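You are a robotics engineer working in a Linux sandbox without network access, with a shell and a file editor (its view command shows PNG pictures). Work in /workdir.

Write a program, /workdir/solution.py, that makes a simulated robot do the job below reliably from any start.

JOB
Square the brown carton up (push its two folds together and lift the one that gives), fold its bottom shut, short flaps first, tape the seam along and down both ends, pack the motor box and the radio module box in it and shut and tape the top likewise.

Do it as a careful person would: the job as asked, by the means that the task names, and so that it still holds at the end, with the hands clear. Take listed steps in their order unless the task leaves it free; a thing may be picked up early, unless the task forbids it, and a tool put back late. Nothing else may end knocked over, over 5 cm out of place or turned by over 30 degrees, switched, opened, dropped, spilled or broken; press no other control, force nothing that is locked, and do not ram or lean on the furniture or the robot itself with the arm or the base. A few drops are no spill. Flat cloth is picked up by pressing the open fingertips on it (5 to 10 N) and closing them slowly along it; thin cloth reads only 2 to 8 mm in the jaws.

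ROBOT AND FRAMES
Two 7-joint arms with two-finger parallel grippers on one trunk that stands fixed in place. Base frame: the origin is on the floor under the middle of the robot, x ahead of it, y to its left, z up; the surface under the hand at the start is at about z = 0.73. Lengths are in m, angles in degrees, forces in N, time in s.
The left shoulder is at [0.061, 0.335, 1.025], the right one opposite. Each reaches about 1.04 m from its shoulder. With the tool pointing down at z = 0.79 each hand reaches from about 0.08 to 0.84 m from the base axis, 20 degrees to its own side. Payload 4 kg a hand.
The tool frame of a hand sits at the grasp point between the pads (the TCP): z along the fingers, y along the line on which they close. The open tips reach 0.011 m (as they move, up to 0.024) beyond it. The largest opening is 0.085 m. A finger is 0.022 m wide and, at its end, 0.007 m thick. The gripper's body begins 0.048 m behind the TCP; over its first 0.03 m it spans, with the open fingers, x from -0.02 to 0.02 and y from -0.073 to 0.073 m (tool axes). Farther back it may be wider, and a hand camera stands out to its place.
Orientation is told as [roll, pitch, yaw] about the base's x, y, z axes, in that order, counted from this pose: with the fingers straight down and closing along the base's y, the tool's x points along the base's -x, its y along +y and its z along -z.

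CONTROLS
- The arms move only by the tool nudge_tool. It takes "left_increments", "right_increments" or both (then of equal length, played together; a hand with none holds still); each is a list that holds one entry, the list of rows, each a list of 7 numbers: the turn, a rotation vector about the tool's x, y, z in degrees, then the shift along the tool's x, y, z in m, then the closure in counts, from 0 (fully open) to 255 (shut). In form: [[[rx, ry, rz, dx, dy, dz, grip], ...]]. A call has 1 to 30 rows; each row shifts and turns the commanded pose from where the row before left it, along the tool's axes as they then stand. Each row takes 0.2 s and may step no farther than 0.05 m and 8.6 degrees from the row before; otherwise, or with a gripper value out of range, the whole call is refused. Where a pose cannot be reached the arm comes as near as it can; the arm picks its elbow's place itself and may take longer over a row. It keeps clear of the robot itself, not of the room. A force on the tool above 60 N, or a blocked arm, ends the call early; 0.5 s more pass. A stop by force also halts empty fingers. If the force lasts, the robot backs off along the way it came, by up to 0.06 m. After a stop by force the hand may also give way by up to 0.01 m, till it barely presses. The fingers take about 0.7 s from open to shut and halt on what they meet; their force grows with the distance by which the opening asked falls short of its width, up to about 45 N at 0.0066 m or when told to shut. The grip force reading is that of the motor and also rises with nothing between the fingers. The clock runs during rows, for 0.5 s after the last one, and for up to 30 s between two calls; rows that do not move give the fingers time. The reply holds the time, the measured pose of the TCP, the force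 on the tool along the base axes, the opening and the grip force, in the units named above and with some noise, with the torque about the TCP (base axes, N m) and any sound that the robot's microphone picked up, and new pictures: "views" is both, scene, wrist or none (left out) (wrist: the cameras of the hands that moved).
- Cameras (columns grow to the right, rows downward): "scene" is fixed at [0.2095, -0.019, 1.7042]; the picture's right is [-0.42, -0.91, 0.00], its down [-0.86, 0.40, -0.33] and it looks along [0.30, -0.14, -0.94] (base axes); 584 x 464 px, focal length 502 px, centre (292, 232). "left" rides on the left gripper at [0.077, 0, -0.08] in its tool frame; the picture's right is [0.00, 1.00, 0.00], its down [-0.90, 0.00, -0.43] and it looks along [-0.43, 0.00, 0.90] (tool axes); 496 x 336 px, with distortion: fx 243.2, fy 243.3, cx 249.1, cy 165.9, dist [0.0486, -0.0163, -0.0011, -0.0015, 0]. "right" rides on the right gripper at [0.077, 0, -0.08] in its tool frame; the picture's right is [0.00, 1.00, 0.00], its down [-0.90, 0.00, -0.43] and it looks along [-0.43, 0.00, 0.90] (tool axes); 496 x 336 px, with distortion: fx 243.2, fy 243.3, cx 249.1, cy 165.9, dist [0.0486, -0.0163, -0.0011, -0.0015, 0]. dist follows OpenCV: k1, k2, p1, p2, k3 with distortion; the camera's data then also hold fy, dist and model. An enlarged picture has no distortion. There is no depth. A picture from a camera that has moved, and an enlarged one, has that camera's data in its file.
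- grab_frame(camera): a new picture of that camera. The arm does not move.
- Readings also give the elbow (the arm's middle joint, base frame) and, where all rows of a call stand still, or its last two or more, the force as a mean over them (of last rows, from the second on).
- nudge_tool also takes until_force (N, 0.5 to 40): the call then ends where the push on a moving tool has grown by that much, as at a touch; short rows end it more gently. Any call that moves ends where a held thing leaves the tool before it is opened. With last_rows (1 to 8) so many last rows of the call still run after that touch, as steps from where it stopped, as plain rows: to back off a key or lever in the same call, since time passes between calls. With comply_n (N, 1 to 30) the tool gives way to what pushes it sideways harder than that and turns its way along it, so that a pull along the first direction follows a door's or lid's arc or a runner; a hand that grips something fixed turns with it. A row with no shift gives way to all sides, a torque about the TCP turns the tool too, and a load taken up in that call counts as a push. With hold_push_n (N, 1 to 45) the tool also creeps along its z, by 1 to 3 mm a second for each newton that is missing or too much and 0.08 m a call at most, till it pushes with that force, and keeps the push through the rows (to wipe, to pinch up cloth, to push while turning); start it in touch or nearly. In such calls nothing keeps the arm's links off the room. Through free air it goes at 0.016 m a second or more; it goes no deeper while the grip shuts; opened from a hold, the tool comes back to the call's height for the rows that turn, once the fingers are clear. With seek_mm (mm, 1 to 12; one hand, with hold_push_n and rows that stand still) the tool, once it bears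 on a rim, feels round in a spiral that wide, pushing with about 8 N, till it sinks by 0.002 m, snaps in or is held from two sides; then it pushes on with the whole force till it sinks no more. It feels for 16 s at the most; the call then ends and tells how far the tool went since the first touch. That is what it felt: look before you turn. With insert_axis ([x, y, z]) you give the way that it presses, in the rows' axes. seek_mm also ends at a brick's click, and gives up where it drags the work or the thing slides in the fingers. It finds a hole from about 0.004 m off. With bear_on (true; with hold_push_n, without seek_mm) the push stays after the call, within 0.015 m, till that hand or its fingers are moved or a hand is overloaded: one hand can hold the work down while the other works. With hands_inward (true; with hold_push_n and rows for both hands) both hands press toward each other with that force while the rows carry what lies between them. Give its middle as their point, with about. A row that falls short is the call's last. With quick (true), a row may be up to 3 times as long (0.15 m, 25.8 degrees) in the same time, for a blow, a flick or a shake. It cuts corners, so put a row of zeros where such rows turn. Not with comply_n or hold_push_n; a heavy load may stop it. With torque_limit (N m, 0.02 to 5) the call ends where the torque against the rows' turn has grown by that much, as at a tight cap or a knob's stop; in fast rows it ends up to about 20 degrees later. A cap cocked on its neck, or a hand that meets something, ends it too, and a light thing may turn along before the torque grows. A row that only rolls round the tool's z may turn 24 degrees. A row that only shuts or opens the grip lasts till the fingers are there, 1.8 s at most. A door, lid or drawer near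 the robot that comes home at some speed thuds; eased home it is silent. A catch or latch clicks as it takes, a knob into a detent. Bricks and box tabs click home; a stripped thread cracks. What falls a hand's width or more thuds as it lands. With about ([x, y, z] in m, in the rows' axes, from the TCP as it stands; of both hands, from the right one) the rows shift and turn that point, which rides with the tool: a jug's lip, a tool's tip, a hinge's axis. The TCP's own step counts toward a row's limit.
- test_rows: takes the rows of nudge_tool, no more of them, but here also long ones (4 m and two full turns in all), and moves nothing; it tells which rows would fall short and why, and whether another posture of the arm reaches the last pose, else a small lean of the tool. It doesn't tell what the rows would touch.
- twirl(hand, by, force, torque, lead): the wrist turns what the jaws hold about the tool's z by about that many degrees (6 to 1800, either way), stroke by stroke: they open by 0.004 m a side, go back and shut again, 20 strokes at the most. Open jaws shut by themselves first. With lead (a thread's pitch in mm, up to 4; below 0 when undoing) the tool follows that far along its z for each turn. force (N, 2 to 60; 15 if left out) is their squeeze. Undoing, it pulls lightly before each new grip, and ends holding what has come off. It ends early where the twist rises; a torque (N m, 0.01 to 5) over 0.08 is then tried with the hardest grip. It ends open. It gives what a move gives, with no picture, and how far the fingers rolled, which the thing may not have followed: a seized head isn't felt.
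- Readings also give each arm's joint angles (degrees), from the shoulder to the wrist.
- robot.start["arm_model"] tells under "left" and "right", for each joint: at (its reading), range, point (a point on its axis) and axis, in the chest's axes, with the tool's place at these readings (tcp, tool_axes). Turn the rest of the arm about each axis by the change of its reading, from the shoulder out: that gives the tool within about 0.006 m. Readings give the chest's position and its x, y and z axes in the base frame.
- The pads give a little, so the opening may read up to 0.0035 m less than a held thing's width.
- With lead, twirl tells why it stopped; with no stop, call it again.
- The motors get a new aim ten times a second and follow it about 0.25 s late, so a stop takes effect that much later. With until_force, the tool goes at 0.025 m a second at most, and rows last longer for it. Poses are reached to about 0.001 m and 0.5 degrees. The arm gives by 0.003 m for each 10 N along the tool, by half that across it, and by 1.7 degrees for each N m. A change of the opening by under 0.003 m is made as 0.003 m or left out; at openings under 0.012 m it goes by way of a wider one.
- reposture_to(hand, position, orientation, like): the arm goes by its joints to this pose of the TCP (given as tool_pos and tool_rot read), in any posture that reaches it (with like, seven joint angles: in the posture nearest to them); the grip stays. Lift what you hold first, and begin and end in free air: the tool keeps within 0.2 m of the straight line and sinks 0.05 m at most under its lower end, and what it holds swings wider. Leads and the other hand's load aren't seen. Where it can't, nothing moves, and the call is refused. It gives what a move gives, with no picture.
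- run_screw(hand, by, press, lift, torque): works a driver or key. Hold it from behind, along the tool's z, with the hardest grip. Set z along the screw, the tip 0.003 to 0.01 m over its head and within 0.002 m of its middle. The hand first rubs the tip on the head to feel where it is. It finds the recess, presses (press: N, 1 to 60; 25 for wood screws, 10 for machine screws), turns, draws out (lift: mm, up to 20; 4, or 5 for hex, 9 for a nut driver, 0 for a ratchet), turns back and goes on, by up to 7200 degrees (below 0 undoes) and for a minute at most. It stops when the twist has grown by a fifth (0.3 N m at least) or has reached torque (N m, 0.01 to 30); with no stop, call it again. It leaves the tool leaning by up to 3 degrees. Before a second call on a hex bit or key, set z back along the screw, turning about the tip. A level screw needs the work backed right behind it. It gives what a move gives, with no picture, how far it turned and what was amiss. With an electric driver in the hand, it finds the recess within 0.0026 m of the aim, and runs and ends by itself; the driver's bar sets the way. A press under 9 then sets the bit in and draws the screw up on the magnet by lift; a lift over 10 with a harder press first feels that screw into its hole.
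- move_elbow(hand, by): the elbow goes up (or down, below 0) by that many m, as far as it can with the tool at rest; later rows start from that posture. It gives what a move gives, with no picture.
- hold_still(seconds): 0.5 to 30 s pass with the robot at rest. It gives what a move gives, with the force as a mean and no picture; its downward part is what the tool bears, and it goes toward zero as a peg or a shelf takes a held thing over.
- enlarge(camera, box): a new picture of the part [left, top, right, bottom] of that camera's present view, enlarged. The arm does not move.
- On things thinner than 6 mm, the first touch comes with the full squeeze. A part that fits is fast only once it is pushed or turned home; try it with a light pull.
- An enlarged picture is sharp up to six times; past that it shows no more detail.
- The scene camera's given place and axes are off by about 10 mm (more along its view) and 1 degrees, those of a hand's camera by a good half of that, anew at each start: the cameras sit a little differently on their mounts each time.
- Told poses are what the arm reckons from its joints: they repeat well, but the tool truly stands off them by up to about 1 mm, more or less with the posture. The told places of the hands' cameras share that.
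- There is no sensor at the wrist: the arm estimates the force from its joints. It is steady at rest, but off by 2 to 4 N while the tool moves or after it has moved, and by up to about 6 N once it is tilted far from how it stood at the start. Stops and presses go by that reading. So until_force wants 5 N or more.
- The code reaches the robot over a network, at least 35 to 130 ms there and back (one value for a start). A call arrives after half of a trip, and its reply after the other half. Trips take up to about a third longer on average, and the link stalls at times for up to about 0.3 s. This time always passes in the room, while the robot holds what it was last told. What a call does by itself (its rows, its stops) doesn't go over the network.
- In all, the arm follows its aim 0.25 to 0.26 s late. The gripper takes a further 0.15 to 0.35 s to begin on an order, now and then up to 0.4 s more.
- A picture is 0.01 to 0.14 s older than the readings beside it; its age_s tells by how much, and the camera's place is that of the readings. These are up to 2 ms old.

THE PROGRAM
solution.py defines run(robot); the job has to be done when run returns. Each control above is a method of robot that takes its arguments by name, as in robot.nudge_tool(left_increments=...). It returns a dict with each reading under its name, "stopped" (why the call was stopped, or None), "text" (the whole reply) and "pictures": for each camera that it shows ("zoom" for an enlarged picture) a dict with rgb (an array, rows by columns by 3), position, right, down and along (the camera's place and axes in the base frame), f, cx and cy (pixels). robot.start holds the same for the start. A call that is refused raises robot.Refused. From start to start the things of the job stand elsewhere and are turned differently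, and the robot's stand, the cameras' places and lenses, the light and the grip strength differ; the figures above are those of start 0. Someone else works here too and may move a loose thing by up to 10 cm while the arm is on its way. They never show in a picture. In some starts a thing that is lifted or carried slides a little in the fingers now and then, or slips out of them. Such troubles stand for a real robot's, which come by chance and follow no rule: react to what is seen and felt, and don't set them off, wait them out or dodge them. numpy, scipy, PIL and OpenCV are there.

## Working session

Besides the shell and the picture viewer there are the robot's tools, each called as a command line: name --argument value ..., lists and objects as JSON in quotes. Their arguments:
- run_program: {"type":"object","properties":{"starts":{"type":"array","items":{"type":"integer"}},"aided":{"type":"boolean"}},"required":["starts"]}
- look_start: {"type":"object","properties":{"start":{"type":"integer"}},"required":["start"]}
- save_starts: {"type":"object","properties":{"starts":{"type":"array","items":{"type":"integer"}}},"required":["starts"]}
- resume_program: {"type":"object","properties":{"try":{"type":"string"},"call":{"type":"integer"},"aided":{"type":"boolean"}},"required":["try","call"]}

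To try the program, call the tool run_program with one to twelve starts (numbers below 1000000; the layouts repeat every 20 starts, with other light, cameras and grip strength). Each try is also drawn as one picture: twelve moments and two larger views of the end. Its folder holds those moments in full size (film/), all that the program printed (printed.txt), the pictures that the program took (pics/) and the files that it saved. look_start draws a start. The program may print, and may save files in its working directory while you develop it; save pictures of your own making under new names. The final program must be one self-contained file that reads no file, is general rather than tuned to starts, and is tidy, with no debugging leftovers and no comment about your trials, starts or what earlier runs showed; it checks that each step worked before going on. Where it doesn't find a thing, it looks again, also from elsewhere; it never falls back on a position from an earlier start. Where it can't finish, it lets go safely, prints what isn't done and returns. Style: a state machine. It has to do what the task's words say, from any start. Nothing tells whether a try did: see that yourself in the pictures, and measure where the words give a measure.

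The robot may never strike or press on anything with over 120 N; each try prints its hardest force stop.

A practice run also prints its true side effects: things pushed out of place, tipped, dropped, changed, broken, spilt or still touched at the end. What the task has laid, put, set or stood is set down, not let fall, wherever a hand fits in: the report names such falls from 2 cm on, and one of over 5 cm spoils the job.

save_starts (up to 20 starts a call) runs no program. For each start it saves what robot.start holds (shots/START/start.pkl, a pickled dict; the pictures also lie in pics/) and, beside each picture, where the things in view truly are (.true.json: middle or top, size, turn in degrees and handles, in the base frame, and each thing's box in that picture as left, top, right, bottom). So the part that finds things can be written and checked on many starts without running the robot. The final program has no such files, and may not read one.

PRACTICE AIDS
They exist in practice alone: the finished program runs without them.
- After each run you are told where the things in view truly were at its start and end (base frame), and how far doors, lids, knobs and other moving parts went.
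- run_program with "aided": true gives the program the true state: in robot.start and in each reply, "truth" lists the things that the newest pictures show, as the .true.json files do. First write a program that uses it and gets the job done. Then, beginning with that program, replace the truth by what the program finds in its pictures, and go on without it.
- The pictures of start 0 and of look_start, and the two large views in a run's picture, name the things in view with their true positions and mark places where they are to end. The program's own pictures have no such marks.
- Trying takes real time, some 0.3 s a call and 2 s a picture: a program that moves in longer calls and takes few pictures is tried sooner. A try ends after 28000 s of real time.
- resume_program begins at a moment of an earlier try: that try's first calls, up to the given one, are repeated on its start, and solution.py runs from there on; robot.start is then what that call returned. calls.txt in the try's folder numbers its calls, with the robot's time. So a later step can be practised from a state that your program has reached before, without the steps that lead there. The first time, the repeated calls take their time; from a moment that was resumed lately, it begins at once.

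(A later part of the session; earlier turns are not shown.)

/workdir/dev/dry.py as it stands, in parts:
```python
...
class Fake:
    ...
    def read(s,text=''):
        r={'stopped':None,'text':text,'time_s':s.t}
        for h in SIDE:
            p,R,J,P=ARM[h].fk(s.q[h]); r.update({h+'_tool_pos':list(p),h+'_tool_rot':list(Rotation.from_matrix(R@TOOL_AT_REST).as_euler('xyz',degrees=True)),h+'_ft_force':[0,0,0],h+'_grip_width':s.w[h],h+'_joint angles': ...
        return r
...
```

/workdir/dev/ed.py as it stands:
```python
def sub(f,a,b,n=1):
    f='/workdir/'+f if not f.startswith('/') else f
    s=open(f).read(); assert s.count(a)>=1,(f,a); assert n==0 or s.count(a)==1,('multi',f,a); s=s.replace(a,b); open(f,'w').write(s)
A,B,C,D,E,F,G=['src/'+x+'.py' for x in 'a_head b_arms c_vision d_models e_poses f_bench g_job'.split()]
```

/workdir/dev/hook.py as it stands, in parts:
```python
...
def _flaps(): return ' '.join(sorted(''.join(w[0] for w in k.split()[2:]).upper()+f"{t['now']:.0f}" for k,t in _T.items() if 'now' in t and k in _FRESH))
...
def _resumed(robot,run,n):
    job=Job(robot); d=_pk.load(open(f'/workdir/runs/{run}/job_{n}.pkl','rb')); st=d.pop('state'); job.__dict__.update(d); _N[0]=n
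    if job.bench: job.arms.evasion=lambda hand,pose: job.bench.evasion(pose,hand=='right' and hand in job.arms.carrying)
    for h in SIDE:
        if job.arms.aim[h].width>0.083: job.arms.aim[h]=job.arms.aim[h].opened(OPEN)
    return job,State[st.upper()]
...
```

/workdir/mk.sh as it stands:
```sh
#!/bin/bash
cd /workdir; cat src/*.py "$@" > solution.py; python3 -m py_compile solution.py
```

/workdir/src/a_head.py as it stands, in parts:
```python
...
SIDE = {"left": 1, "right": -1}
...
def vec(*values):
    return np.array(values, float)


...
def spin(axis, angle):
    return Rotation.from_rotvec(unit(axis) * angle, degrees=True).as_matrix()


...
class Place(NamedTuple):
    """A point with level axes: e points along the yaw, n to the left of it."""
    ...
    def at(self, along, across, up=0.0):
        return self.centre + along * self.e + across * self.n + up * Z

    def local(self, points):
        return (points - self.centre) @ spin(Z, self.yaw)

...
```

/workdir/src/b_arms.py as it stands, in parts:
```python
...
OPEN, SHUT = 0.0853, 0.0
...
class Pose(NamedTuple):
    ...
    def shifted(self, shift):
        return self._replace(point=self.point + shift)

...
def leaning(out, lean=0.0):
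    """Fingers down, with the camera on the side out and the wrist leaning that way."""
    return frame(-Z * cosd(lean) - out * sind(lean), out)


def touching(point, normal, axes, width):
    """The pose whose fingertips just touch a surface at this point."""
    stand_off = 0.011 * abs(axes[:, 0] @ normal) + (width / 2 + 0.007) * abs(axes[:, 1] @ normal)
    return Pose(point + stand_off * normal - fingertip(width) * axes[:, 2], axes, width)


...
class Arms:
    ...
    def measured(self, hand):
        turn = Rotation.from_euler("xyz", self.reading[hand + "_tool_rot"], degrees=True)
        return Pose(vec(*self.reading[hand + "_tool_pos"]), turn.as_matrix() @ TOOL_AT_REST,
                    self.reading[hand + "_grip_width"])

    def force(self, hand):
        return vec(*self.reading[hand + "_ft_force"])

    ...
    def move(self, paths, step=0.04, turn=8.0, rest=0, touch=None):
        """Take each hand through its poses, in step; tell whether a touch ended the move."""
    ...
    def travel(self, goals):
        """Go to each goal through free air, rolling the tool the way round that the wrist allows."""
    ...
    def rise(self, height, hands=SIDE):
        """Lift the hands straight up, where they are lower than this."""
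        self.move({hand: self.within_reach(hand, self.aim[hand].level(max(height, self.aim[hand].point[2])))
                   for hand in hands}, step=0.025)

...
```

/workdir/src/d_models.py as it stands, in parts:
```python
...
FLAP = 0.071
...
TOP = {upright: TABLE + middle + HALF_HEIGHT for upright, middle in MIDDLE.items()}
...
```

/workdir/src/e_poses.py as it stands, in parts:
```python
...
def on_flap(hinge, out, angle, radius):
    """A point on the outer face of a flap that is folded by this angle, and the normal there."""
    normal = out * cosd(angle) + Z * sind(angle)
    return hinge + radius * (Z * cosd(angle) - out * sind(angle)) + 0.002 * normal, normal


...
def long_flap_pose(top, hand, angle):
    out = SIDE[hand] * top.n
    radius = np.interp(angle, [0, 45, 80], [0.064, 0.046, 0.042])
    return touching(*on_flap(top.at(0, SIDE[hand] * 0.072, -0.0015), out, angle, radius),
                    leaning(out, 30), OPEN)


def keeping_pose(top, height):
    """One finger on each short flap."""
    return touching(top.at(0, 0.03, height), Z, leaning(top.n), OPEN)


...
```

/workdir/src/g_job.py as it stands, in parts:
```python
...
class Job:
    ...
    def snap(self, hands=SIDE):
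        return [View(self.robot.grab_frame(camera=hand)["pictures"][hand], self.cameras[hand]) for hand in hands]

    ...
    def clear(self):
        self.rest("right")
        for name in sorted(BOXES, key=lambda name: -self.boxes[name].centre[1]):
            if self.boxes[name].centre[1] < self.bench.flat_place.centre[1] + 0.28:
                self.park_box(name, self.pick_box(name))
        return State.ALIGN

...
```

```bash
cd /workdir; for r in 054 055 056; do echo == $r; cat runs/$r*/printed.txt | cut -c1-260; done; ls runs/053_start0 | head -30; ls runs/053_start0/film
```

```text
== 054
   [212] saw upturned carton [ 0.468 -0.118] 11.1 [43. 69. 42. 70.] q=0.90 moved 3 err [ 0. -1.] -0.9 BBF41 BTF5 BW91 FBF42 FTF1 LBF86 LTF0 LW89 RBF86 RTF-0 (0.7s)
   [217] saw tape gun [ 0.465 -0.648] -0.8 [] q=0.94 moved 56 err [ 1.  -2.3] -0.8  (0.4s)
   [219] saw tape gun [ 0.464 -0.648] -1.0 [] q=0.92 moved 1 err [ 0.3 -2.1] -1.0  (0.1s)
      [224] confirm tape gun 140/141
N 227
down roller [126.3   0.9 -57.6] 91.9 FR [ 1.5 -0.4 -3.6] M [ 0.07 -0.27  0.24] FL [-0.2  1.6  0. ] wall [  0.  73. -50.] -168.0 gun [181.   0.  82.] [] BBF41 BTF5 BW91 FBF42 FTF1 LBF86 LTF0 LW89 RBF86 RW89
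      [238] experiment l lag [ 1. -1.  8.] F [-0.  2. 12.]
hold roller [126.1   0.8 -57.4] 91.9 FR [ 2.1  1.2 -3.7] M [ 0.11 -0.33  0.22] FL [ 0.   1.6 11.5] wall [ -0.  71. -50.] -169.0 gun [181.   0.  82.] [] BBF87 BW90 FBF88 FTF0 LBF90 LTF0 LW90 RBF90
N 239
press roller [109.7   0.2 -55.3] 89.5 FR [ 7.3 -0.3 -4.5] M [ 0.47 -1.29 -0.08] FL [-2.2  1.3 10.7] wall [ -1.  71. -49.] -169.0 gun [161.  -1.  86.] [] 
up roller [106.3  -0.3  -3.4] 90.0 FR [ 6.4  0.4 -5.9] M [ 0.3  -1.36 -0.16] FL [-4.4  1.6 10.5] wall [ -3.  72. -48.] -169.0 gun [159.  -1. 137.] ['rip', 'rip'] 
15 roller [106.5  -0.   -0.6] 90.0 FR [ 6.5  0.  -5.7] M [ 0.29 -1.3  -0.16] FL [-4.2  1.5 10.5] wall [ -3.  72. -48.] -169.0 gun [159.  -0. 141.] [] 
30 roller [104.4   0.6   5.3] 90.6 FR [ 4.6  1.2 -0.4] M [ 0.14 -0.73 -0.04] FL [-1.5  0.8  9.3] wall [ -1.  71. -50.] -169.0 gun [157.   0. 147.] ['rip'] 
45 roller [103.    0.7   6.6] 91.1 FR [ 3.6  1.3 -2.2] M [ 0.15 -0.7  -0.03] FL [-1.7  0.8  9.5] wall [ -1.  71. -50.] -169.0 gun [157.   0. 147.] [] 
60 roller [102.5   0.5   7.3] 91.4 FR [ 3.4  1.5 -4.2] M [ 0.11 -0.69  0.02] FL [-1.7  0.8  9.5] wall [ -1.  71. -50.] -169.0 gun [158.   0. 147.] [] 
75 roller [102.2   0.7   7.7] 91.6 FR [ 2.8  1.7 -4.3] M [ 0.06 -0.55  0.05] FL [-1.8  0.9  9.5] wall [ -1.  71. -50.] -169.0 gun [158.   0. 147.] [] 
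90 roller [102.2  -0.1   8.9] 91.9 FR [ 1.5  1.7 -3.9] M [-0.05 -0.36  0.01] FL [-1.7  0.8  9.5] wall [ -1.  71. -50.] -169.0 gun [159.  -0. 147.] [] 
0.09 roller [99.4  0.4 10.3] 90.3 FR [ 6.8 -0.2  0.7] M [ 0.26 -1.21  0.26] FL [-1.2  1.5  9. ] wall [ -1.  71. -50.] -169.0 gun [152.   0. 151.] [] BBF90 BW90 FBF90 FTF0 LBF90 LTF0 LW90 RBF90
0.08 roller [81.4  1.1 12.5] 92.0 FR [ 1.6 -0.1  2.7] M [ 0.23 -0.18  0.11] FL [-1.   1.3  8.8] wall [ -1.  71. -50.] -169.0 gun [138.  -0. 151.] [] BBF90 BW90 FBF90 FTF0 LBF90 LTF0 LW90 RBF90
0.06 roller [62.1  1.4 12.5] 92.0 FR [ 1.4 -0.3  2.5] M [ 0.49 -0.    0.  ] FL [-1.1  1.3  8.7] wall [ -1.  71. -50.] -169.0 gun [118.   1. 151.] ['rip'] BBF90 BW90 FBF90 FTF0 LBF90 LTF0 LW90 RBF90
0.04 roller [41.5  1.5 12.5] 92.1 FR [1.9 0.4 2.2] M [ 0.24 -0.14  0.13] FL [-1.1  1.3  8.6] wall [ -1.  71. -50.] -169.0 gun [ 98.   1. 151.] ['rip'] BBF90 BW90 FBF90 FTF0 LBF90 LTF0 LW90 RBF90
== 055
   [180] saw upturned carton [ 0.47 -0.14] 13.1 [ 0. 60. -1. 60.] q=0.81 moved 7 err [-0.  -2.8] -1.9 BBF0 BTF1 BW92 FBF0 FTF0 LBF56 LTF0 LW88 RBF63 RW88 (0.2s)
keep wall [  1.  76. -50.] l [ -1.  29. -10.] F [0.7 1.5 4.4] r [  -2. -166.  121.] F [ 0.1  0.6 -0.3] BBF0 BTF1 BW93 FBF0 FTF0 LBF106 LTF0 LW87 RBF107 RTF0 RW87
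-25 wall [  1.  76. -50.] l [ -1.  29. -10.] F [0.6 1.5 4.2] r [ -1. -89.  73.] F [0.6 0.3 1.2] BBF0 BTF1 BW93 FBF0 FTF0 LTF0 LW87 RBF107 RTF0 RW87
5 wall [  0.  81. -50.] l [ -1.  31. -11.] F [0.6 3.8 3.7] r [ -1. -64.  63.] F [-0.1 -4.2  3.5] BBF14 BTF-1 BW91 FBF0 FTF3 LTF0 LW89 RBF108 RTF0 RW89
25 wall [  1.  97. -51.] l [ -1.  30. -11.] F [0.5 3.6 3.5] r [  0. -52.  47.] F [ 0.  -4.4  4.5] BBF13 BTF-1 BW90 FBF0 FTF11 LTF0 RBF107 RTF0 RW90
45 wall [  2. 113. -51.] l [ -1.  30. -11.] F [0.4 2.9 3.5] r [  0. -43.  32.] F [ 1.3 -4.2  4.5] BBF7 BTF-2 BW90 FBF0 FTF9 LBF107 LTF0 LW90 RBF108 RTF0 RW90
left out wall [  1. 121. -50.] l [ -2. 126. 120.] F [-1.1  2.7 -1.3] r [ -1. -40.  29.] F [-0.4 -0.1 -0.4] BBF2 BTF-1 BW91 FBF0 FTF2 LBF62 LTF0 LW89 RBF63 RTF0 RW89
      [204] experiment l lag [-1.  8.  8.] F [-7. 20. 18.]
-25 wall [  2. 107. -51.] l [ 1. 97. 80.] F [-1.9 21.  18.2] r [ -0. -50.  29.] F [ -0.9 -15.9  -1.4] BBF6 BTF9 BW90 FBF6 FTF-8 LBF63 LTF0 LW90 RBF63 RTF0 RW90
      [206] experiment l lag [-1. 18. 18.] F [-16.  39.  34.]
5 wall [  4.  91. -52.] l [ 3. 80. 79.] F [-7.  41.9 34.3] r [  1. -66.  26.] F [  2.9 -33.6  -5.9] BBF6 BTF20 BW90 FBF7 FTF-14 LBF63 LTF0 LW90 RBF63 RTF-0 RW90
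      [208] stop: stopped in row 4 (left hand): the force on the tool passed its limit at 67 N (the readings are from after the stop); the commanded
Traceback (most recent call last):
  File "solution.py", line 1536, in run
    if 'experiment' in globals(): experiment(_Spy(robot))
                                  ~~~~~~~~~~^^^^^^^^^^^^^
  File "solution.py", line 1582, in experiment
    arms.move({"left": folding("left", a, a+(30 if a<0 else 21), 5)}, rest=1); S(a,False)
    ~~~~~~~~~^^^^^^^^^^^^^^^^^^^^^^^^^^^^^^^^^^^^^^^^^^^^^^^^^^^^^^^^^^^^^^^^
  File "solution.py", line 1541, in _move2
    r=_move(self,paths,step,turn,rest,touch)
  File "solution.py", line 246, in move
    raise Setback("an arm was stopped: " + stop)
<run_path>.Setback: an arm was stopped: stopped in row 4 (left hand): the force on the tool passed its limit at 67 N (the readings are from after the stop); the commanded pose is now the measured one
== 056
0.024 wall [  2.  73. -50.] l [ -1.  29. -10.] F [1.2 0.2 5.5] r [  -1. -166.  122.] F [-1.2  0.7  0.4] BBF0 BTF1 BW92 FBF0 FTF0 LBF106 LTF0 LW88 RBF107 RTF0 RW88
0.032 wall [  2.  73. -50.] l [ -0.  29. -18.] F [0.4 1.  6.1] r [  -1. -166.  122.] F [-1.1  0.7  0.4] BBF0 BTF1 BW92 FBF0 FTF0 LBF114 LTF0 LW88 RBF114 RTF0 RW88
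0.04 wall [  2.  73. -50.] l [ -0.  29. -26.] F [0.9 0.5 5.1] r [  -1. -166.  122.] F [-1.1  0.6  0.3] BBF0 BTF1 BW92 FBF0 FTF0 LBF120 LTF0 LW88 RBF120 RTF0 RW88
0.048 wall [  2.  73. -50.] l [ -1.  29. -34.] F [ 1.3 -0.2  5.2] r [  -1. -166.  122.] F [-1.1  0.5  0.5] BBF0 BTF1 BW92 FBF0 FTF0 LBF126 LTF0 LW88 RBF127 RTF0 RW88
0.056 wall [  2.  73. -50.] l [ -1.  29. -43.] F [1.2 1.5 4.9] r [  -1. -166.  122.] F [-1.2  0.7  0.5] BBF0 BTF1 BW92 FBF0 FTF0 LBF132 LTF0 LW88 RBF133 RTF0 RW88
up wall [  2.  74. -50.] l [ -0.  29. 112.] F [-1.2  2.1 -0.2] r [  -1. -166.  122.] F [-1.1  0.5  0.4] BBF0 BTF0 BW92 FBF0 FTF0 LBF74 LTF0 LW88 RBF75 RTF0 RW88
calls.txt
film
film.png
job_0.pkl
job_100.pkl
job_115.pkl
job_134.pkl
job_157.pkl
job_173.pkl
job_194.pkl
job_209.pkl
job_265.pkl
job_319.pkl
job_382.pkl
job_39.pkl
job_445.pkl
job_509.pkl
job_57.pkl
job_572.pkl
pics
printed.txt
rows.pkl
solution.py
views.pkl
00_0s.png
01_36s.png
02_70s.png
03_108s.png
04_153s.png
05_221s.png
06_351s.png
07_486s.png
08_634s.png
09_743s.png
10_873s.png
11_1011s.png
```

```bash
cd /workdir; cat > solution.py <<'E'
import time
def run(robot):
    t=time.time()
    robot.hold_still(seconds=20)
    print('real',round(t%10000,1),round(time.time()%10000,1)); open('/workdir/dev/ed.py').read()
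E
```

```text
(no output)
```

run_program --starts '[1,2,3,4]' --aided true

```text
start 1: the program ran to its end; ended at 21 s after 1 calls; force stops 0; side effects: none; picture: runs/057_start1/film.png
truly, at the start (base frame, m): brown carton middle [0.312, -0.16, 0.732], turned -69.0 degrees; motor box middle [0.538, 0.138, 0.75], turned -90.0 degrees; brown carton inside top [0.273, -0.176, 0.803], turned -69.0 degrees; radio module box middle [0.466, -0.011, 0.746], turned 156.0 degrees; brown carton back top flap middle [0.441, -0.26, 0.741], turned to 0.0 degrees (shut 90.0, open 0.0); brown carton back wall middle [0.363, -0.291, 0.741], turned to 178.0 degrees (shut 90.0, open 0.0); carton leaflet middle [0.718, -0.246, 0.863], turned -97.0 degrees; red tape gun middle [0.393, -0.533, 0.759], turned 20.0 degrees; brown carton back bottom flap middle [0.285, -0.321, 0.741], turned to 0.0 degrees (shut 90.0, open 0.0); brown carton front top flap middle [0.39, -0.13, 0.732], turned to 0.0 degrees (shut 90.0, open 0.0); folded orange t-shirt middle [0.39, 0.318, 0.761], turned -89.0 degrees; brown carton left top flap middle [0.376, -0.103, 0.738], turned to 0.0 degrees (shut 90.0, open 0.0); folded orange t-shirt middle [0.393, 0.322, 0.74], turned -91.0 degrees; brown carton left wall middle [0.301, -0.132, 0.738], turned to 2.0 degrees (shut 90.0, open 0.0); brown carton front bottom flap middle [0.234, -0.191, 0.732], turned to 0.0 degrees (shut 90.0, open 0.0); brown carton left bottom flap middle [0.227, -0.161, 0.738], turned to 0.0 degrees (shut 90.0, open 0.0)
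truly, at the end (base frame, m): brown carton middle [0.312, -0.16, 0.732], turned -69.0 degrees; motor box middle [0.538, 0.138, 0.75], turned -90.0 degrees; brown carton inside top [0.273, -0.176, 0.803], turned -69.0 degrees; radio module box middle [0.466, -0.011, 0.746], turned 156.0 degrees; brown carton back top flap middle [0.441, -0.26, 0.741], turned to 0.0 degrees (shut 90.0, open 0.0); brown carton back wall middle [0.363, -0.291, 0.741], turned to 178.0 degrees (shut 90.0, open 0.0); carton leaflet middle [0.718, -0.246, 0.863], turned -97.0 degrees; red tape gun middle [0.393, -0.533, 0.759], turned 20.0 degrees; brown carton back bottom flap middle [0.285, -0.321, 0.741], turned to 0.0 degrees (shut 90.0, open 0.0); brown carton front top flap middle [0.39, -0.13, 0.732], turned to 0.0 degrees (shut 90.0, open 0.0); folded orange t-shirt middle [0.39, 0.318, 0.761], turned -89.0 degrees; brown carton left top flap middle [0.376, -0.103, 0.738], turned to 0.0 degrees (shut 90.0, open 0.0); folded orange t-shirt middle [0.393, 0.322, 0.74], turned -91.0 degrees; brown carton left wall middle [0.301, -0.132, 0.738], turned to 2.0 degrees (shut 90.0, open 0.0); brown carton front bottom flap middle [0.234, -0.191, 0.732], turned to 0.0 degrees (shut 90.0, open 0.0); brown carton left bottom flap middle [0.227, -0.161, 0.738], turned to 0.0 degrees (shut 90.0, open 0.0)
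truly, parts that move: brown carton back top flap turns from 90 (shut) to 0 (open) degrees: 0 at the start, 0 to 0 on the way, 0 at the end; brown carton back wall turns from 90 (shut) to 0 (open) degrees: 178 at the start, 178 to 178 on the way, 178 at the end; brown carton back bottom flap turns from 90 (shut) to 0 (open) degrees: 0 at the start, 0 to 0 on the way, 0 at the end; brown carton front top flap turns from 90 (shut) to 0 (open) degrees: 0 at the start, 0 to 0 on the way, 0 at the end; brown carton left top flap turns from 90 (shut) to 0 (open) degrees: 0 at the start, 0 to 0 on the way, 0 at the end; brown carton left wall turns from 90 (shut) to 0 (open) degrees: 2 at the start, 2 to 2 on the way, 2 at the end; brown carton front bottom flap turns from 90 (shut) to 0 (open) degrees: 0 at the start, 0 to 0 on the way, 0 at the end; brown carton left bottom flap turns from 90 (shut) to 0 (open) degrees: 0 at the start, 0 to 0 on the way, 0 at the end
real 9433.6 9447.5

start 2: the program ran to its end; ended at 21 s after 1 calls; force stops 0; side effects: none; picture: runs/057_start2/film.png
truly, at the start (base frame, m): brown carton middle [0.482, -0.204, 0.732], turned -78.0 degrees; motor box middle [0.486, 0.175, 0.75], turned 149.0 degrees; brown carton inside top [0.441, -0.213, 0.803], turned -78.0 degrees; radio module box middle [0.508, 0.011, 0.746], turned 150.0 degrees; brown carton back bottom flap middle [0.429, -0.358, 0.741], turned to 0.0 degrees (shut 90.0, open 0.0); brown carton back wall middle [0.511, -0.341, 0.741], turned to 178.0 degrees (shut 90.0, open 0.0); brown carton back top flap middle [0.593, -0.324, 0.741], turned to 0.0 degrees (shut 90.0, open 0.0); red tape gun middle [0.538, -0.5, 0.759], turned 3.0 degrees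; brown carton front bottom flap middle [0.4, -0.221, 0.732], turned to 0.0 degrees (shut 90.0, open 0.0); brown carton left bottom flap middle [0.398, -0.191, 0.738], turned to 0.0 degrees (shut 90.0, open 0.0); brown carton left wall middle [0.476, -0.174, 0.738], turned to 2.0 degrees (shut 90.0, open 0.0); brown carton front top flap middle [0.564, -0.187, 0.732], turned to 0.0 degrees (shut 90.0, open 0.0); brown carton left top flap middle [0.554, -0.158, 0.738], turned to 0.0 degrees (shut 90.0, open 0.0); folded orange t-shirt middle [0.54, 0.368, 0.761], turned -89.0 degrees
truly, at the end (base frame, m): brown carton middle [0.482, -0.204, 0.732], turned -78.0 degrees; motor box middle [0.486, 0.175, 0.75], turned 149.0 degrees; brown carton inside top [0.441, -0.213, 0.803], turned -78.0 degrees; radio module box middle [0.508, 0.011, 0.746], turned 150.0 degrees; brown carton back bottom flap middle [0.429, -0.358, 0.741], turned to 0.0 degrees (shut 90.0, open 0.0); brown carton back wall middle [0.511, -0.341, 0.741], turned to 178.0 degrees (shut 90.0, open 0.0); brown carton back top flap middle [0.593, -0.324, 0.741], turned to 0.0 degrees (shut 90.0, open 0.0); red tape gun middle [0.538, -0.5, 0.759], turned 3.0 degrees; brown carton front bottom flap middle [0.4, -0.221, 0.732], turned to 0.0 degrees (shut 90.0, open 0.0); brown carton left bottom flap middle [0.398, -0.191, 0.738], turned to 0.0 degrees (shut 90.0, open 0.0); brown carton left wall middle [0.476, -0.174, 0.738], turned to 2.0 degrees (shut 90.0, open 0.0); brown carton front top flap middle [0.564, -0.187, 0.732], turned to 0.0 degrees (shut 90.0, open 0.0); brown carton left top flap middle [0.554, -0.158, 0.738], turned to 0.0 degrees (shut 90.0, open 0.0); folded orange t-shirt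 middle [0.54, 0.368, 0.761], turned -89.0 degrees
truly, parts that move: brown carton back bottom flap turns from 90 (shut) to 0 (open) degrees: 0 at the start, 0 to 0 on the way, 0 at the end; brown carton back wall turns from 90 (shut) to 0 (open) degrees: 178 at the start, 178 to 178 on the way, 178 at the end; brown carton back top flap turns from 90 (shut) to 0 (open) degrees: 0 at the start, 0 to 0 on the way, 0 at the end; brown carton front bottom flap turns from 90 (shut) to 0 (open) degrees: 0 at the start, 0 to 0 on the way, 0 at the end; brown carton left bottom flap turns from 90 (shut) to 0 (open) degrees: 0 at the start, 0 to 0 on the way, 0 at the end; brown carton left wall turns from 90 (shut) to 0 (open) degrees: 2 at the start, 2 to 2 on the way, 2 at the end; brown carton front top flap turns from 90 (shut) to 0 (open) degrees: 0 at the start, 0 to 0 on the way, 0 at the end; brown carton left top flap turns from 90 (shut) to 0 (open) degrees: 0 at the start, 0 to 0 on the way, 0 at the end
real 9433.7 9447.7

start 3: the program ran to its end; ended at 21 s after 1 calls; force stops 0; side effects: none; picture: runs/057_start3/film.png
truly, at the start (base frame, m): brown carton middle [0.364, -0.21, 0.732], turned -60.0 degrees; motor box middle [0.369, 0.031, 0.75], turned 178.0 degrees; brown carton inside top [0.327, -0.231, 0.803], turned -60.0 degrees; radio module box middle [0.475, 0.052, 0.746], turned 82.0 degrees; red tape gun middle [0.479, -0.52, 0.759], turned 22.0 degrees; brown carton back bottom flap middle [0.36, -0.373, 0.741], turned to 0.0 degrees (shut 90.0, open 0.0); brown carton back wall middle [0.433, -0.332, 0.741], turned to 178.0 degrees (shut 90.0, open 0.0); carton leaflet middle [0.723, -0.108, 0.863],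 turned -100.0 degrees; brown carton back top flap middle [0.506, -0.291, 0.741], turned to 0.0 degrees (shut 90.0, open 0.0); brown carton left top flap middle [0.419, -0.145, 0.738], turned to 0.0 degrees (shut 90.0, open 0.0); folded orange t-shirt middle [0.39, 0.318, 0.761], turned -89.0 degrees; brown carton front top flap middle [0.437, -0.169, 0.732], turned to 0.0 degrees (shut 90.0, open 0.0); brown carton front bottom flap middle [0.291, -0.252, 0.732], turned to 0.0 degrees (shut 90.0, open 0.0); folded orange t-shirt middle [0.393, 0.322, 0.74], turned -91.0 degrees; brown carton left bottom flap middle [0.279, -0.223, 0.738], turned to 0.0 degrees (shut 90.0, open 0.0); brown carton left wall middle [0.349, -0.184, 0.738], turned to 2.0 degrees (shut 90.0, open 0.0)
truly, at the end (base frame, m): brown carton middle [0.364, -0.21, 0.732], turned -60.0 degrees; motor box middle [0.369, 0.031, 0.75], turned 178.0 degrees; brown carton inside top [0.327, -0.231, 0.803], turned -60.0 degrees; radio module box middle [0.475, 0.052, 0.746], turned 82.0 degrees; red tape gun middle [0.479, -0.52, 0.759], turned 22.0 degrees; brown carton back bottom flap middle [0.36, -0.373, 0.741], turned to 0.0 degrees (shut 90.0, open 0.0); brown carton back wall middle [0.433, -0.332, 0.741], turned to 178.0 degrees (shut 90.0, open 0.0); carton leaflet middle [0.723, -0.108, 0.863], turned -100.0 degrees; brown carton back top flap middle [0.506, -0.291, 0.741], turned to 0.0 degrees (shut 90.0, open 0.0); brown carton left top flap middle [0.419, -0.145, 0.738], turned to 0.0 degrees (shut 90.0, open 0.0); folded orange t-shirt middle [0.39, 0.318, 0.761], turned -89.0 degrees; brown carton front top flap middle [0.437, -0.169, 0.732], turned to 0.0 degrees (shut 90.0,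 open 0.0); brown carton front bottom flap middle [0.291, -0.252, 0.732], turned to 0.0 degrees (shut 90.0, open 0.0); folded orange t-shirt middle [0.393, 0.322, 0.74], turned -91.0 degrees; brown carton left bottom flap middle [0.279, -0.223, 0.738], turned to 0.0 degrees (shut 90.0, open 0.0); brown carton left wall middle [0.349, -0.184, 0.738], turned to 2.0 degrees (shut 90.0, open 0.0)
truly, parts that move: brown carton back bottom flap turns from 90 (shut) to 0 (open) degrees: 0 at the start, 0 to 0 on the way, 0 at the end; brown carton back wall turns from 90 (shut) to 0 (open) degrees: 178 at the start, 178 to 178 on the way, 178 at the end; brown carton back top flap turns from 90 (shut) to 0 (open) degrees: 0 at the start, 0 to 0 on the way, 0 at the end; brown carton left top flap turns from 90 (shut) to 0 (open) degrees: 0 at the start, 0 to 0 on the way, 0 at the end; brown carton front top flap turns from 90 (shut) to 0 (open) degrees: 0 at the start, 0 to 0 on the way, 0 at the end; brown carton front bottom flap turns from 90 (shut) to 0 (open) degrees: 0 at the start, 0 to 0 on the way, 0 at the end; brown carton left bottom flap turns from 90 (shut) to 0 (open) degrees: 0 at the start, 0 to 0 on the way, 0 at the end; brown carton left wall turns from 90 (shut) to 0 (open) degrees: 2 at the start, 2 to 2 on the way, 2 at the end
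real 9435.7 9449.8

start 4: the program ran to its end; ended at 21 s after 1 calls; force stops 0; side effects: none; picture: runs/057_start4/film.png
truly, at the start (base frame, m): brown carton middle [0.507, -0.187, 0.732], turned -113.0 degrees; motor box middle [0.402, 0.011, 0.75], turned 140.0 degrees; brown carton inside top [0.468, -0.171, 0.803], turned -113.0 degrees; radio module box middle [0.572, 0.041, 0.746], turned -52.0 degrees; brown carton back top flap middle [0.53, -0.348, 0.741], turned to 0.0 degrees (shut 90.0, open 0.0); brown carton back wall middle [0.453, -0.316, 0.741], turned to 178.0 degrees (shut 90.0, open 0.0); red tape gun middle [0.493, -0.527, 0.759], turned -4.0 degrees; brown carton back bottom flap middle [0.375, -0.283, 0.741], turned to 0.0 degrees (shut 90.0, open 0.0); brown carton front top flap middle [0.584, -0.219, 0.732], turned to 0.0 degrees (shut 90.0, open 0.0); brown carton left top flap middle [0.592, -0.19, 0.738], turned to 0.0 degrees (shut 90.0, open 0.0); folded orange t-shirt middle [0.44, 0.318, 0.761], turned -89.0 degrees; brown carton left wall middle [0.519, -0.159, 0.738], turned to 2.0 degrees (shut 90.0, open 0.0); brown carton front bottom flap middle [0.43, -0.154, 0.732], turned to 0.0 degrees (shut 90.0, open 0.0); carton leaflet middle [0.794, -0.288, 0.863], turned -84.0 degrees; folded orange t-shirt middle [0.443, 0.322, 0.74], turned -91.0 degrees; brown carton left bottom flap middle [0.445, -0.128, 0.738], turned to 0.0 degrees (shut 90.0, open 0.0)
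truly, at the end (base frame, m): brown carton middle [0.507, -0.187, 0.732], turned -113.0 degrees; motor box middle [0.402, 0.011, 0.75], turned 140.0 degrees; brown carton inside top [0.468, -0.171, 0.803], turned -113.0 degrees; radio module box middle [0.572, 0.041, 0.746], turned -52.0 degrees; brown carton back top flap middle [0.53, -0.348, 0.741], turned to 0.0 degrees (shut 90.0, open 0.0); brown carton back wall middle [0.453, -0.316, 0.741], turned to 178.0 degrees (shut 90.0, open 0.0); red tape gun middle [0.493, -0.527, 0.759], turned -4.0 degrees; brown carton back bottom flap middle [0.375, -0.283, 0.741], turned to 0.0 degrees (shut 90.0, open 0.0); brown carton front top flap middle [0.584, -0.219, 0.732], turned to 0.0 degrees (shut 90.0, open 0.0); brown carton left top flap middle [0.592, -0.19, 0.738], turned to 0.0 degrees (shut 90.0, open 0.0); folded orange t-shirt middle [0.44, 0.318, 0.761], turned -89.0 degrees; brown carton left wall middle [0.519, -0.159, 0.738], turned to 2.0 degrees (shut 90.0, open 0.0); brown carton front bottom flap middle [0.43, -0.154, 0.732], turned to 0.0 degrees (shut 90.0, open 0.0); carton leaflet middle [0.794, -0.288, 0.863], turned -84.0 degrees; folded orange t-shirt middle [0.443, 0.322, 0.74], turned -91.0 degrees; brown carton left bottom flap middle [0.445, -0.128, 0.738], turned to 0.0 degrees (shut 90.0, open 0.0)
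truly, parts that move: brown carton back top flap turns from 90 (shut) to 0 (open) degrees: 0 at the start, 0 to 0 on the way, 0 at the end; brown carton back wall turns from 90 (shut) to 0 (open) degrees: 178 at the start, 178 to 178 on the way, 178 at the end; brown carton back bottom flap turns from 90 (shut) to 0 (open) degrees: 0 at the start, 0 to 0 on the way, 0 at the end; brown carton front top flap turns from 90 (shut) to 0 (open) degrees: 0 at the start, 0 to 0 on the way, 0 at the end; brown carton left top flap turns from 90 (shut) to 0 (open) degrees: 0 at the start, 0 to 0 on the way, 0 at the end; brown carton left wall turns from 90 (shut) to 0 (open) degrees: 2 at the start, 2 to 2 on the way, 2 at the end; brown carton front bottom flap turns from 90 (shut) to 0 (open) degrees: 0 at the start, 0 to 0 on the way, 0 at the end; brown carton left bottom flap turns from 90 (shut) to 0 (open) degrees: 0 at the start, 0 to 0 on the way, 0 at the end
real 9432.2 9445.5
```

```bash
cd /workdir; tail -n 3 runs/05[7-9]*/printed.txt runs/06*/printed.txt
```

```text
==> runs/057_start1/printed.txt <==
real 9433.6 9447.5

==> runs/057_start2/printed.txt <==
real 9433.7 9447.7

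==> runs/057_start3/printed.txt <==
real 9435.7 9449.8

==> runs/057_start4/printed.txt <==
real 9432.2 9445.5tail: cannot open 'runs/06*/printed.txt' for reading: No such file or directory
```

```bash
cd /workdir; python3 - <<'E'
exec(open('/workdir/dev/ed.py').read())
sub(E,'''    out = SIDE[hand] * top.n
    radius = np.interp(angle, [0, 45, 80], [0.064, 0.046, 0.042])
    return touching(*on_flap(top.at(0, SIDE[hand] * 0.072, -0.0015), out, angle, radius),
                    leaning(out, 30), OPEN)
''','''    """The fingertips press on the flap's edge while its crease is stiff, so that the carton does not slide."""
    out = SIDE[hand] * top.n
    point, normal = on_flap(top.at(0, SIDE[hand] * 0.072, -0.0015), out, angle,
                            np.interp(angle, [25, 50, 80], [FLAP - 0.004, 0.048, 0.042]))
    overlap = np.interp(angle, [0, 25, 45], [0.011, 0.0065, 0])
    return touching(point - overlap * normal, normal, leaning(out, 30), OPEN)
''')
E
cat > dev/x.py <<'E'

def experiment(robot):
    job,st=_resumed(robot,'053_start0',173); arms=job.arms
    top=Place(vec(0.4705,-0.138,TOP[False]),15); arms.rise(1.0)
    def S(tag,pic=False):
        _FRESH.clear(); robot.grab_frame(camera='scene'); B=spin(Z,top.yaw)
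        if pic: job.snap()
        print(tag,'wall',(1000*top.local(vec(*_T['brown carton']['centre']))).round(),*[f"{h[0]} {(1000*top.local(arms.measured(h).point)).round()} F {(arms.force(h)@B).round(1)}" for h in SIDE],_flaps())
    arms.travel({"right": long_flap_pose(top, "right", 0).shifted(0.06 * Z - 0.05 * top.n)})
    arms.travel({"left": keeping_pose(top, 0.1)})
    arms.move({"left": keeping_pose(top, -0.024)}, step=0.008, rest=2); S('keep')
    for hand in ('right','left'):
        arms.move({hand: [long_flap_pose(top, hand, 0).shifted(h*Z) for h in (0.04,0.01)]},step=0.02)
        arms.move({hand: long_flap_pose(top, hand, 0)},step=0.004,rest=2); S(0)
        for a,b in ((2,8),(8,14),(14,20),(20,28),(28,38),(38,50),(50,66)):
            arms.move({hand:[long_flap_pose(top,hand,t) for t in np.linspace(a,b,3)]},rest=2); S(b)
        if hand=='right': arms.move({"left": [keeping_pose(top, 0.1), long_flap_pose(top, "left", 0).shifted(0.06 * Z)]}); S('out')
E
./mk.sh dev/hook.py dev/x.py
```

```text
(no output)
```

resume_program --try "053_start0" --call 173 --aided true

```text
start 0: the program ran to its end; ended at 362 s after 47 calls; force stops 0; side effects: carton back bottom is still touched; carton front bottom is still touched; picture: runs/058_start0/film.png
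truly, at the start (base frame, m): brown carton middle [0.425, -0.204, 0.732], turned -88.0 degrees; motor box middle [0.496, 0.079, 0.75], turned 68.0 degrees; brown carton inside top [0.383, -0.205, 0.803], turned -88.0 degrees; radio module box middle [0.693, 0.027, 0.746], turned 99.0 degrees; brown carton back wall middle [0.429, -0.344, 0.741], turned to 178.0 degrees (shut 90.0, open 0.0); brown carton back top flap middle [0.513, -0.342, 0.741], turned to 0.0 degrees (shut 90.0, open 0.0); brown carton front top flap middle [0.509, -0.202, 0.732], turned to 0.0 degrees (shut 90.0, open 0.0); brown carton back bottom flap middle [0.345, -0.346, 0.741], turned to 0.0 degrees (shut 90.0, open 0.0); brown carton left wall middle [0.424, -0.174, 0.738], turned to 2.0 degrees (shut 90.0, open 0.0); brown carton left top flap middle [0.504, -0.172, 0.738], turned to 0.0 degrees (shut 90.0, open 0.0); folded orange t-shirt middle [0.49, 0.268, 0.761], turned -89.0 degrees; brown carton front bottom flap middle [0.341, -0.206, 0.732], turned to 0.0 degrees (shut 90.0, open 0.0); brown carton left bottom flap middle [0.345, -0.176, 0.738], turned to 0.0 degrees (shut 90.0, open 0.0); carton leaflet middle [0.827, -0.284, 0.863], turned -94.0 degrees; red tape gun middle [0.511, -0.629, 0.759], turned 0.0 degrees
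truly, at the end (base frame, m): brown carton middle [0.453, -0.064, 0.849], turned -165.0 degrees; motor box middle [0.669, 0.339, 0.75], turned 90.0 degrees; brown carton inside top [0.471, -0.133, 0.891], turned -165.0 degrees; radio module box middle [0.67, 0.219, 0.746], turned 180.0 degrees; brown carton back bottom flap middle [0.479, -0.175, 0.916], turned to 57.1 degrees (shut 90.0, open 0.0); brown carton front bottom flap middle [0.461, -0.094, 0.915], turned to 60.2 degrees (shut 90.0, open 0.0); brown carton left bottom flap middle [0.533, -0.116, 0.894], turned to 88.4 degrees (shut 90.0, open 0.0); brown carton right bottom flap middle [0.406, -0.152, 0.894], turned to 88.3 degrees (shut 90.0, open 0.0); brown carton back wall middle [0.486, -0.204, 0.849], turned to 91.6 degrees (shut 90.0, open 0.0); brown carton left wall middle [0.568, -0.108, 0.849], turned to 88.4 degrees (shut 90.0, open 0.0); brown carton right wall middle [0.371, -0.16, 0.849], turned to 88.4 degrees (shut 90.0, open 0.0); brown carton back top flap middle [0.487, -0.205, 0.765], turned to -1.4 degrees (shut 90.0, open 0.0); brown carton front top flap middle [0.453, -0.065, 0.765], turned to 2.4 degrees (shut 90.0, open 0.0); brown carton left top flap middle [0.568, -0.108, 0.769], turned to 0.0 degrees (shut 90.0, open 0.0); brown carton right top flap middle [0.371, -0.16, 0.769], turned to 0.2 degrees (shut 90.0, open 0.0); carton leaflet middle [0.827, -0.284, 0.863], turned -94.0 degrees
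truly, parts that move: brown carton back wall turns from 90 (shut) to 0 (open) degrees: 178 at the start, 91.6 to 178 on the way, 91.6 at the end; brown carton back top flap turns from 90 (shut) to 0 (open) degrees: 0 at the start, -1.4 to 0.8 on the way, -1.4 at the end; brown carton front top flap turns from 90 (shut) to 0 (open) degrees: 0 at the start, -0.3 to 2.5 on the way, 2.4 at the end; brown carton back bottom flap turns from 90 (shut) to 0 (open) degrees: 0 at the start, 0 to 58.3 on the way, 57.1 at the end; brown carton left wall turns from 90 (shut) to 0 (open) degrees: 2 at the start, 2 to 88.4 on the way, 88.4 at the end; brown carton left top flap turns from 90 (shut) to 0 (open) degrees: 0 at the start, 0 to 0 on the way, 0 at the end; brown carton front bottom flap turns from 90 (shut) to 0 (open) degrees: 0 at the start, 0 to 60.2 on the way, 60.2 at the end; brown carton left bottom flap turns from 90 (shut) to 0 (open) degrees: 0 at the start, 0 to 106.9 on the way, 88.4 at the end
0 BW92 FBF0 FTF1 LBF107 LTF0 LW88 RBF107 RTF0 RW88
20 wall [  2.  75. -50.] l [ -1.  31. -11.] F [0.5 3.  5.4] r [ -0. -59.  75.] F [-1.  -3.2  7.2] BBF15 BTF-0 BW92 FBF0 FTF1 LBF107 LTF0 LW88 RBF107 RTF0 RW88
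      [194] experiment r lag [-0. -2.  5.] F [-0. -1. 10.]
28 wall [  2.  75. -50.] l [ -1.  30. -11.] F [0.6 2.5 5.2] r [ -0. -51.  72.] F [-0.8 -1.1  9.8] BBF22 BTF-0 BW92 FBF0 FTF1 LBF107 LTF0 LW88 RBF108 RTF0 RW88
38 wall [  3.  74. -50.] l [ -0.  30. -11.] F [0.5 2.2 5. ] r [ -0. -48.  57.] F [-0.9 -1.8  5.1] BBF34 BTF0 BW92 FBF0 FTF1 LBF107 LTF0 LW88 RBF108 RTF0 RW88
50 wall [  3.  74. -50.] l [ -0.  30. -11.] F [0.4 2.4 5. ] r [  1. -46.  45.] F [-0.3 -1.6  5.8] BBF43 BTF-0 BW92 FBF0 FTF1 LBF107 LTF0 LW88 RBF108 RTF0 RW88
66 wall [  3.  74. -50.] l [ -0.  30. -11.] F [0.5 2.  4.8] r [  0. -39.  32.] F [ 1.2 -0.8  6.7] BBF57 BW92 FBF0 FTF1 LBF107 LTF0 LW88 RBF108 RTF0 RW88
out wall [  3.  74. -50.] l [ -0.  78. 135.] F [0.7 1.2 0.3] r [  0. -39.  32.] F [ 1.  -1.4  6.1] BBF58 BW92 FBF0 FTF1 LBF86 LTF0 LW88 RBF89 RTF0 RW88
0 wall [  3.  74. -50.] l [-0. 77. 80.] F [-0.6  1.8  4.2] r [  0. -39.  32.] F [ 1.2 -1.2  5.7] BBF58 BW92 FBF0 FTF1 LBF86 LTF0 LW88 RBF89 RTF0 RW88
8 wall [  3.  74. -50.] l [-0. 69. 79.] F [-1.3  4.2  6.1] r [  1. -39.  32.] F [ 1.3 -1.7  5.5] BBF58 BW92 FBF6 FTF0 LBF86 LTF0 LW88 RBF89 RTF0 RW88
      [209] experiment l lag [-0. -0.  5.] F [-1.  5.  8.]
14 wall [  2.  73. -50.] l [-0. 63. 78.] F [-0.2  4.8  7.7] r [  1. -40.  31.] F [ 1.9 -2.4  4.9] BBF58 BW92 FBF11 FTF0 LBF86 LTF0 LW88 RBF89 RTF0 RW88
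      [211] experiment l lag [-1.  0.  5.] F [-2.  5.  8.]
20 wall [  2.  73. -50.] l [-1. 56. 77.] F [-0.3  5.6  8.4] r [  1. -40.  31.] F [ 2.1 -2.7  4.6] BBF58 BW92 FBF16 FTF-0 LBF86 LTF0 LW88 RBF89 RTF0 RW88
      [213] experiment l lag [-0. -2.  8.] F [-3.  3. 11.]
28 wall [  2.  73. -50.] l [-0. 48. 74.] F [-2.1  3.6 10.7] r [  1. -40.  31.] F [ 2.6 -2.2  4.5] BBF58 BW92 FBF23 FTF-0 LBF87 LTF0 LW88 RBF89 RTF0 RW88
      [215] experiment l lag [ 0. -2.  7.] F [-1.  2.  8.]
38 wall [  2.  75. -50.] l [-0. 44. 62.] F [-0.6  2.3  8.5] r [  1. -39.  31.] F [ 2.6 -1.5  4.3] BBF58 BW92 FBF36 FTF2 LBF87 LTF0 LW88 RBF88 RTF0 RW88
50 wall [  2.  76. -50.] l [ 0. 43. 46.] F [-0.9  2.3  5.2] r [  0. -40.  31.] F [ 1.7 -1.9  4.1] BBF57 BW92 FBF49 FTF2 LBF88 LTF0 LW88 RBF88 RTF0 RW88
66 wall [  2.  76. -50.] l [ 0. 36. 34.] F [-0.5  2.5  7.1] r [  0. -40.  31.] F [ 1.7 -2.   4.1] BBF57 BW92 FBF60 FTF2 LBF88 LTF0 LW88 RBF88 RTF0 RW88
```

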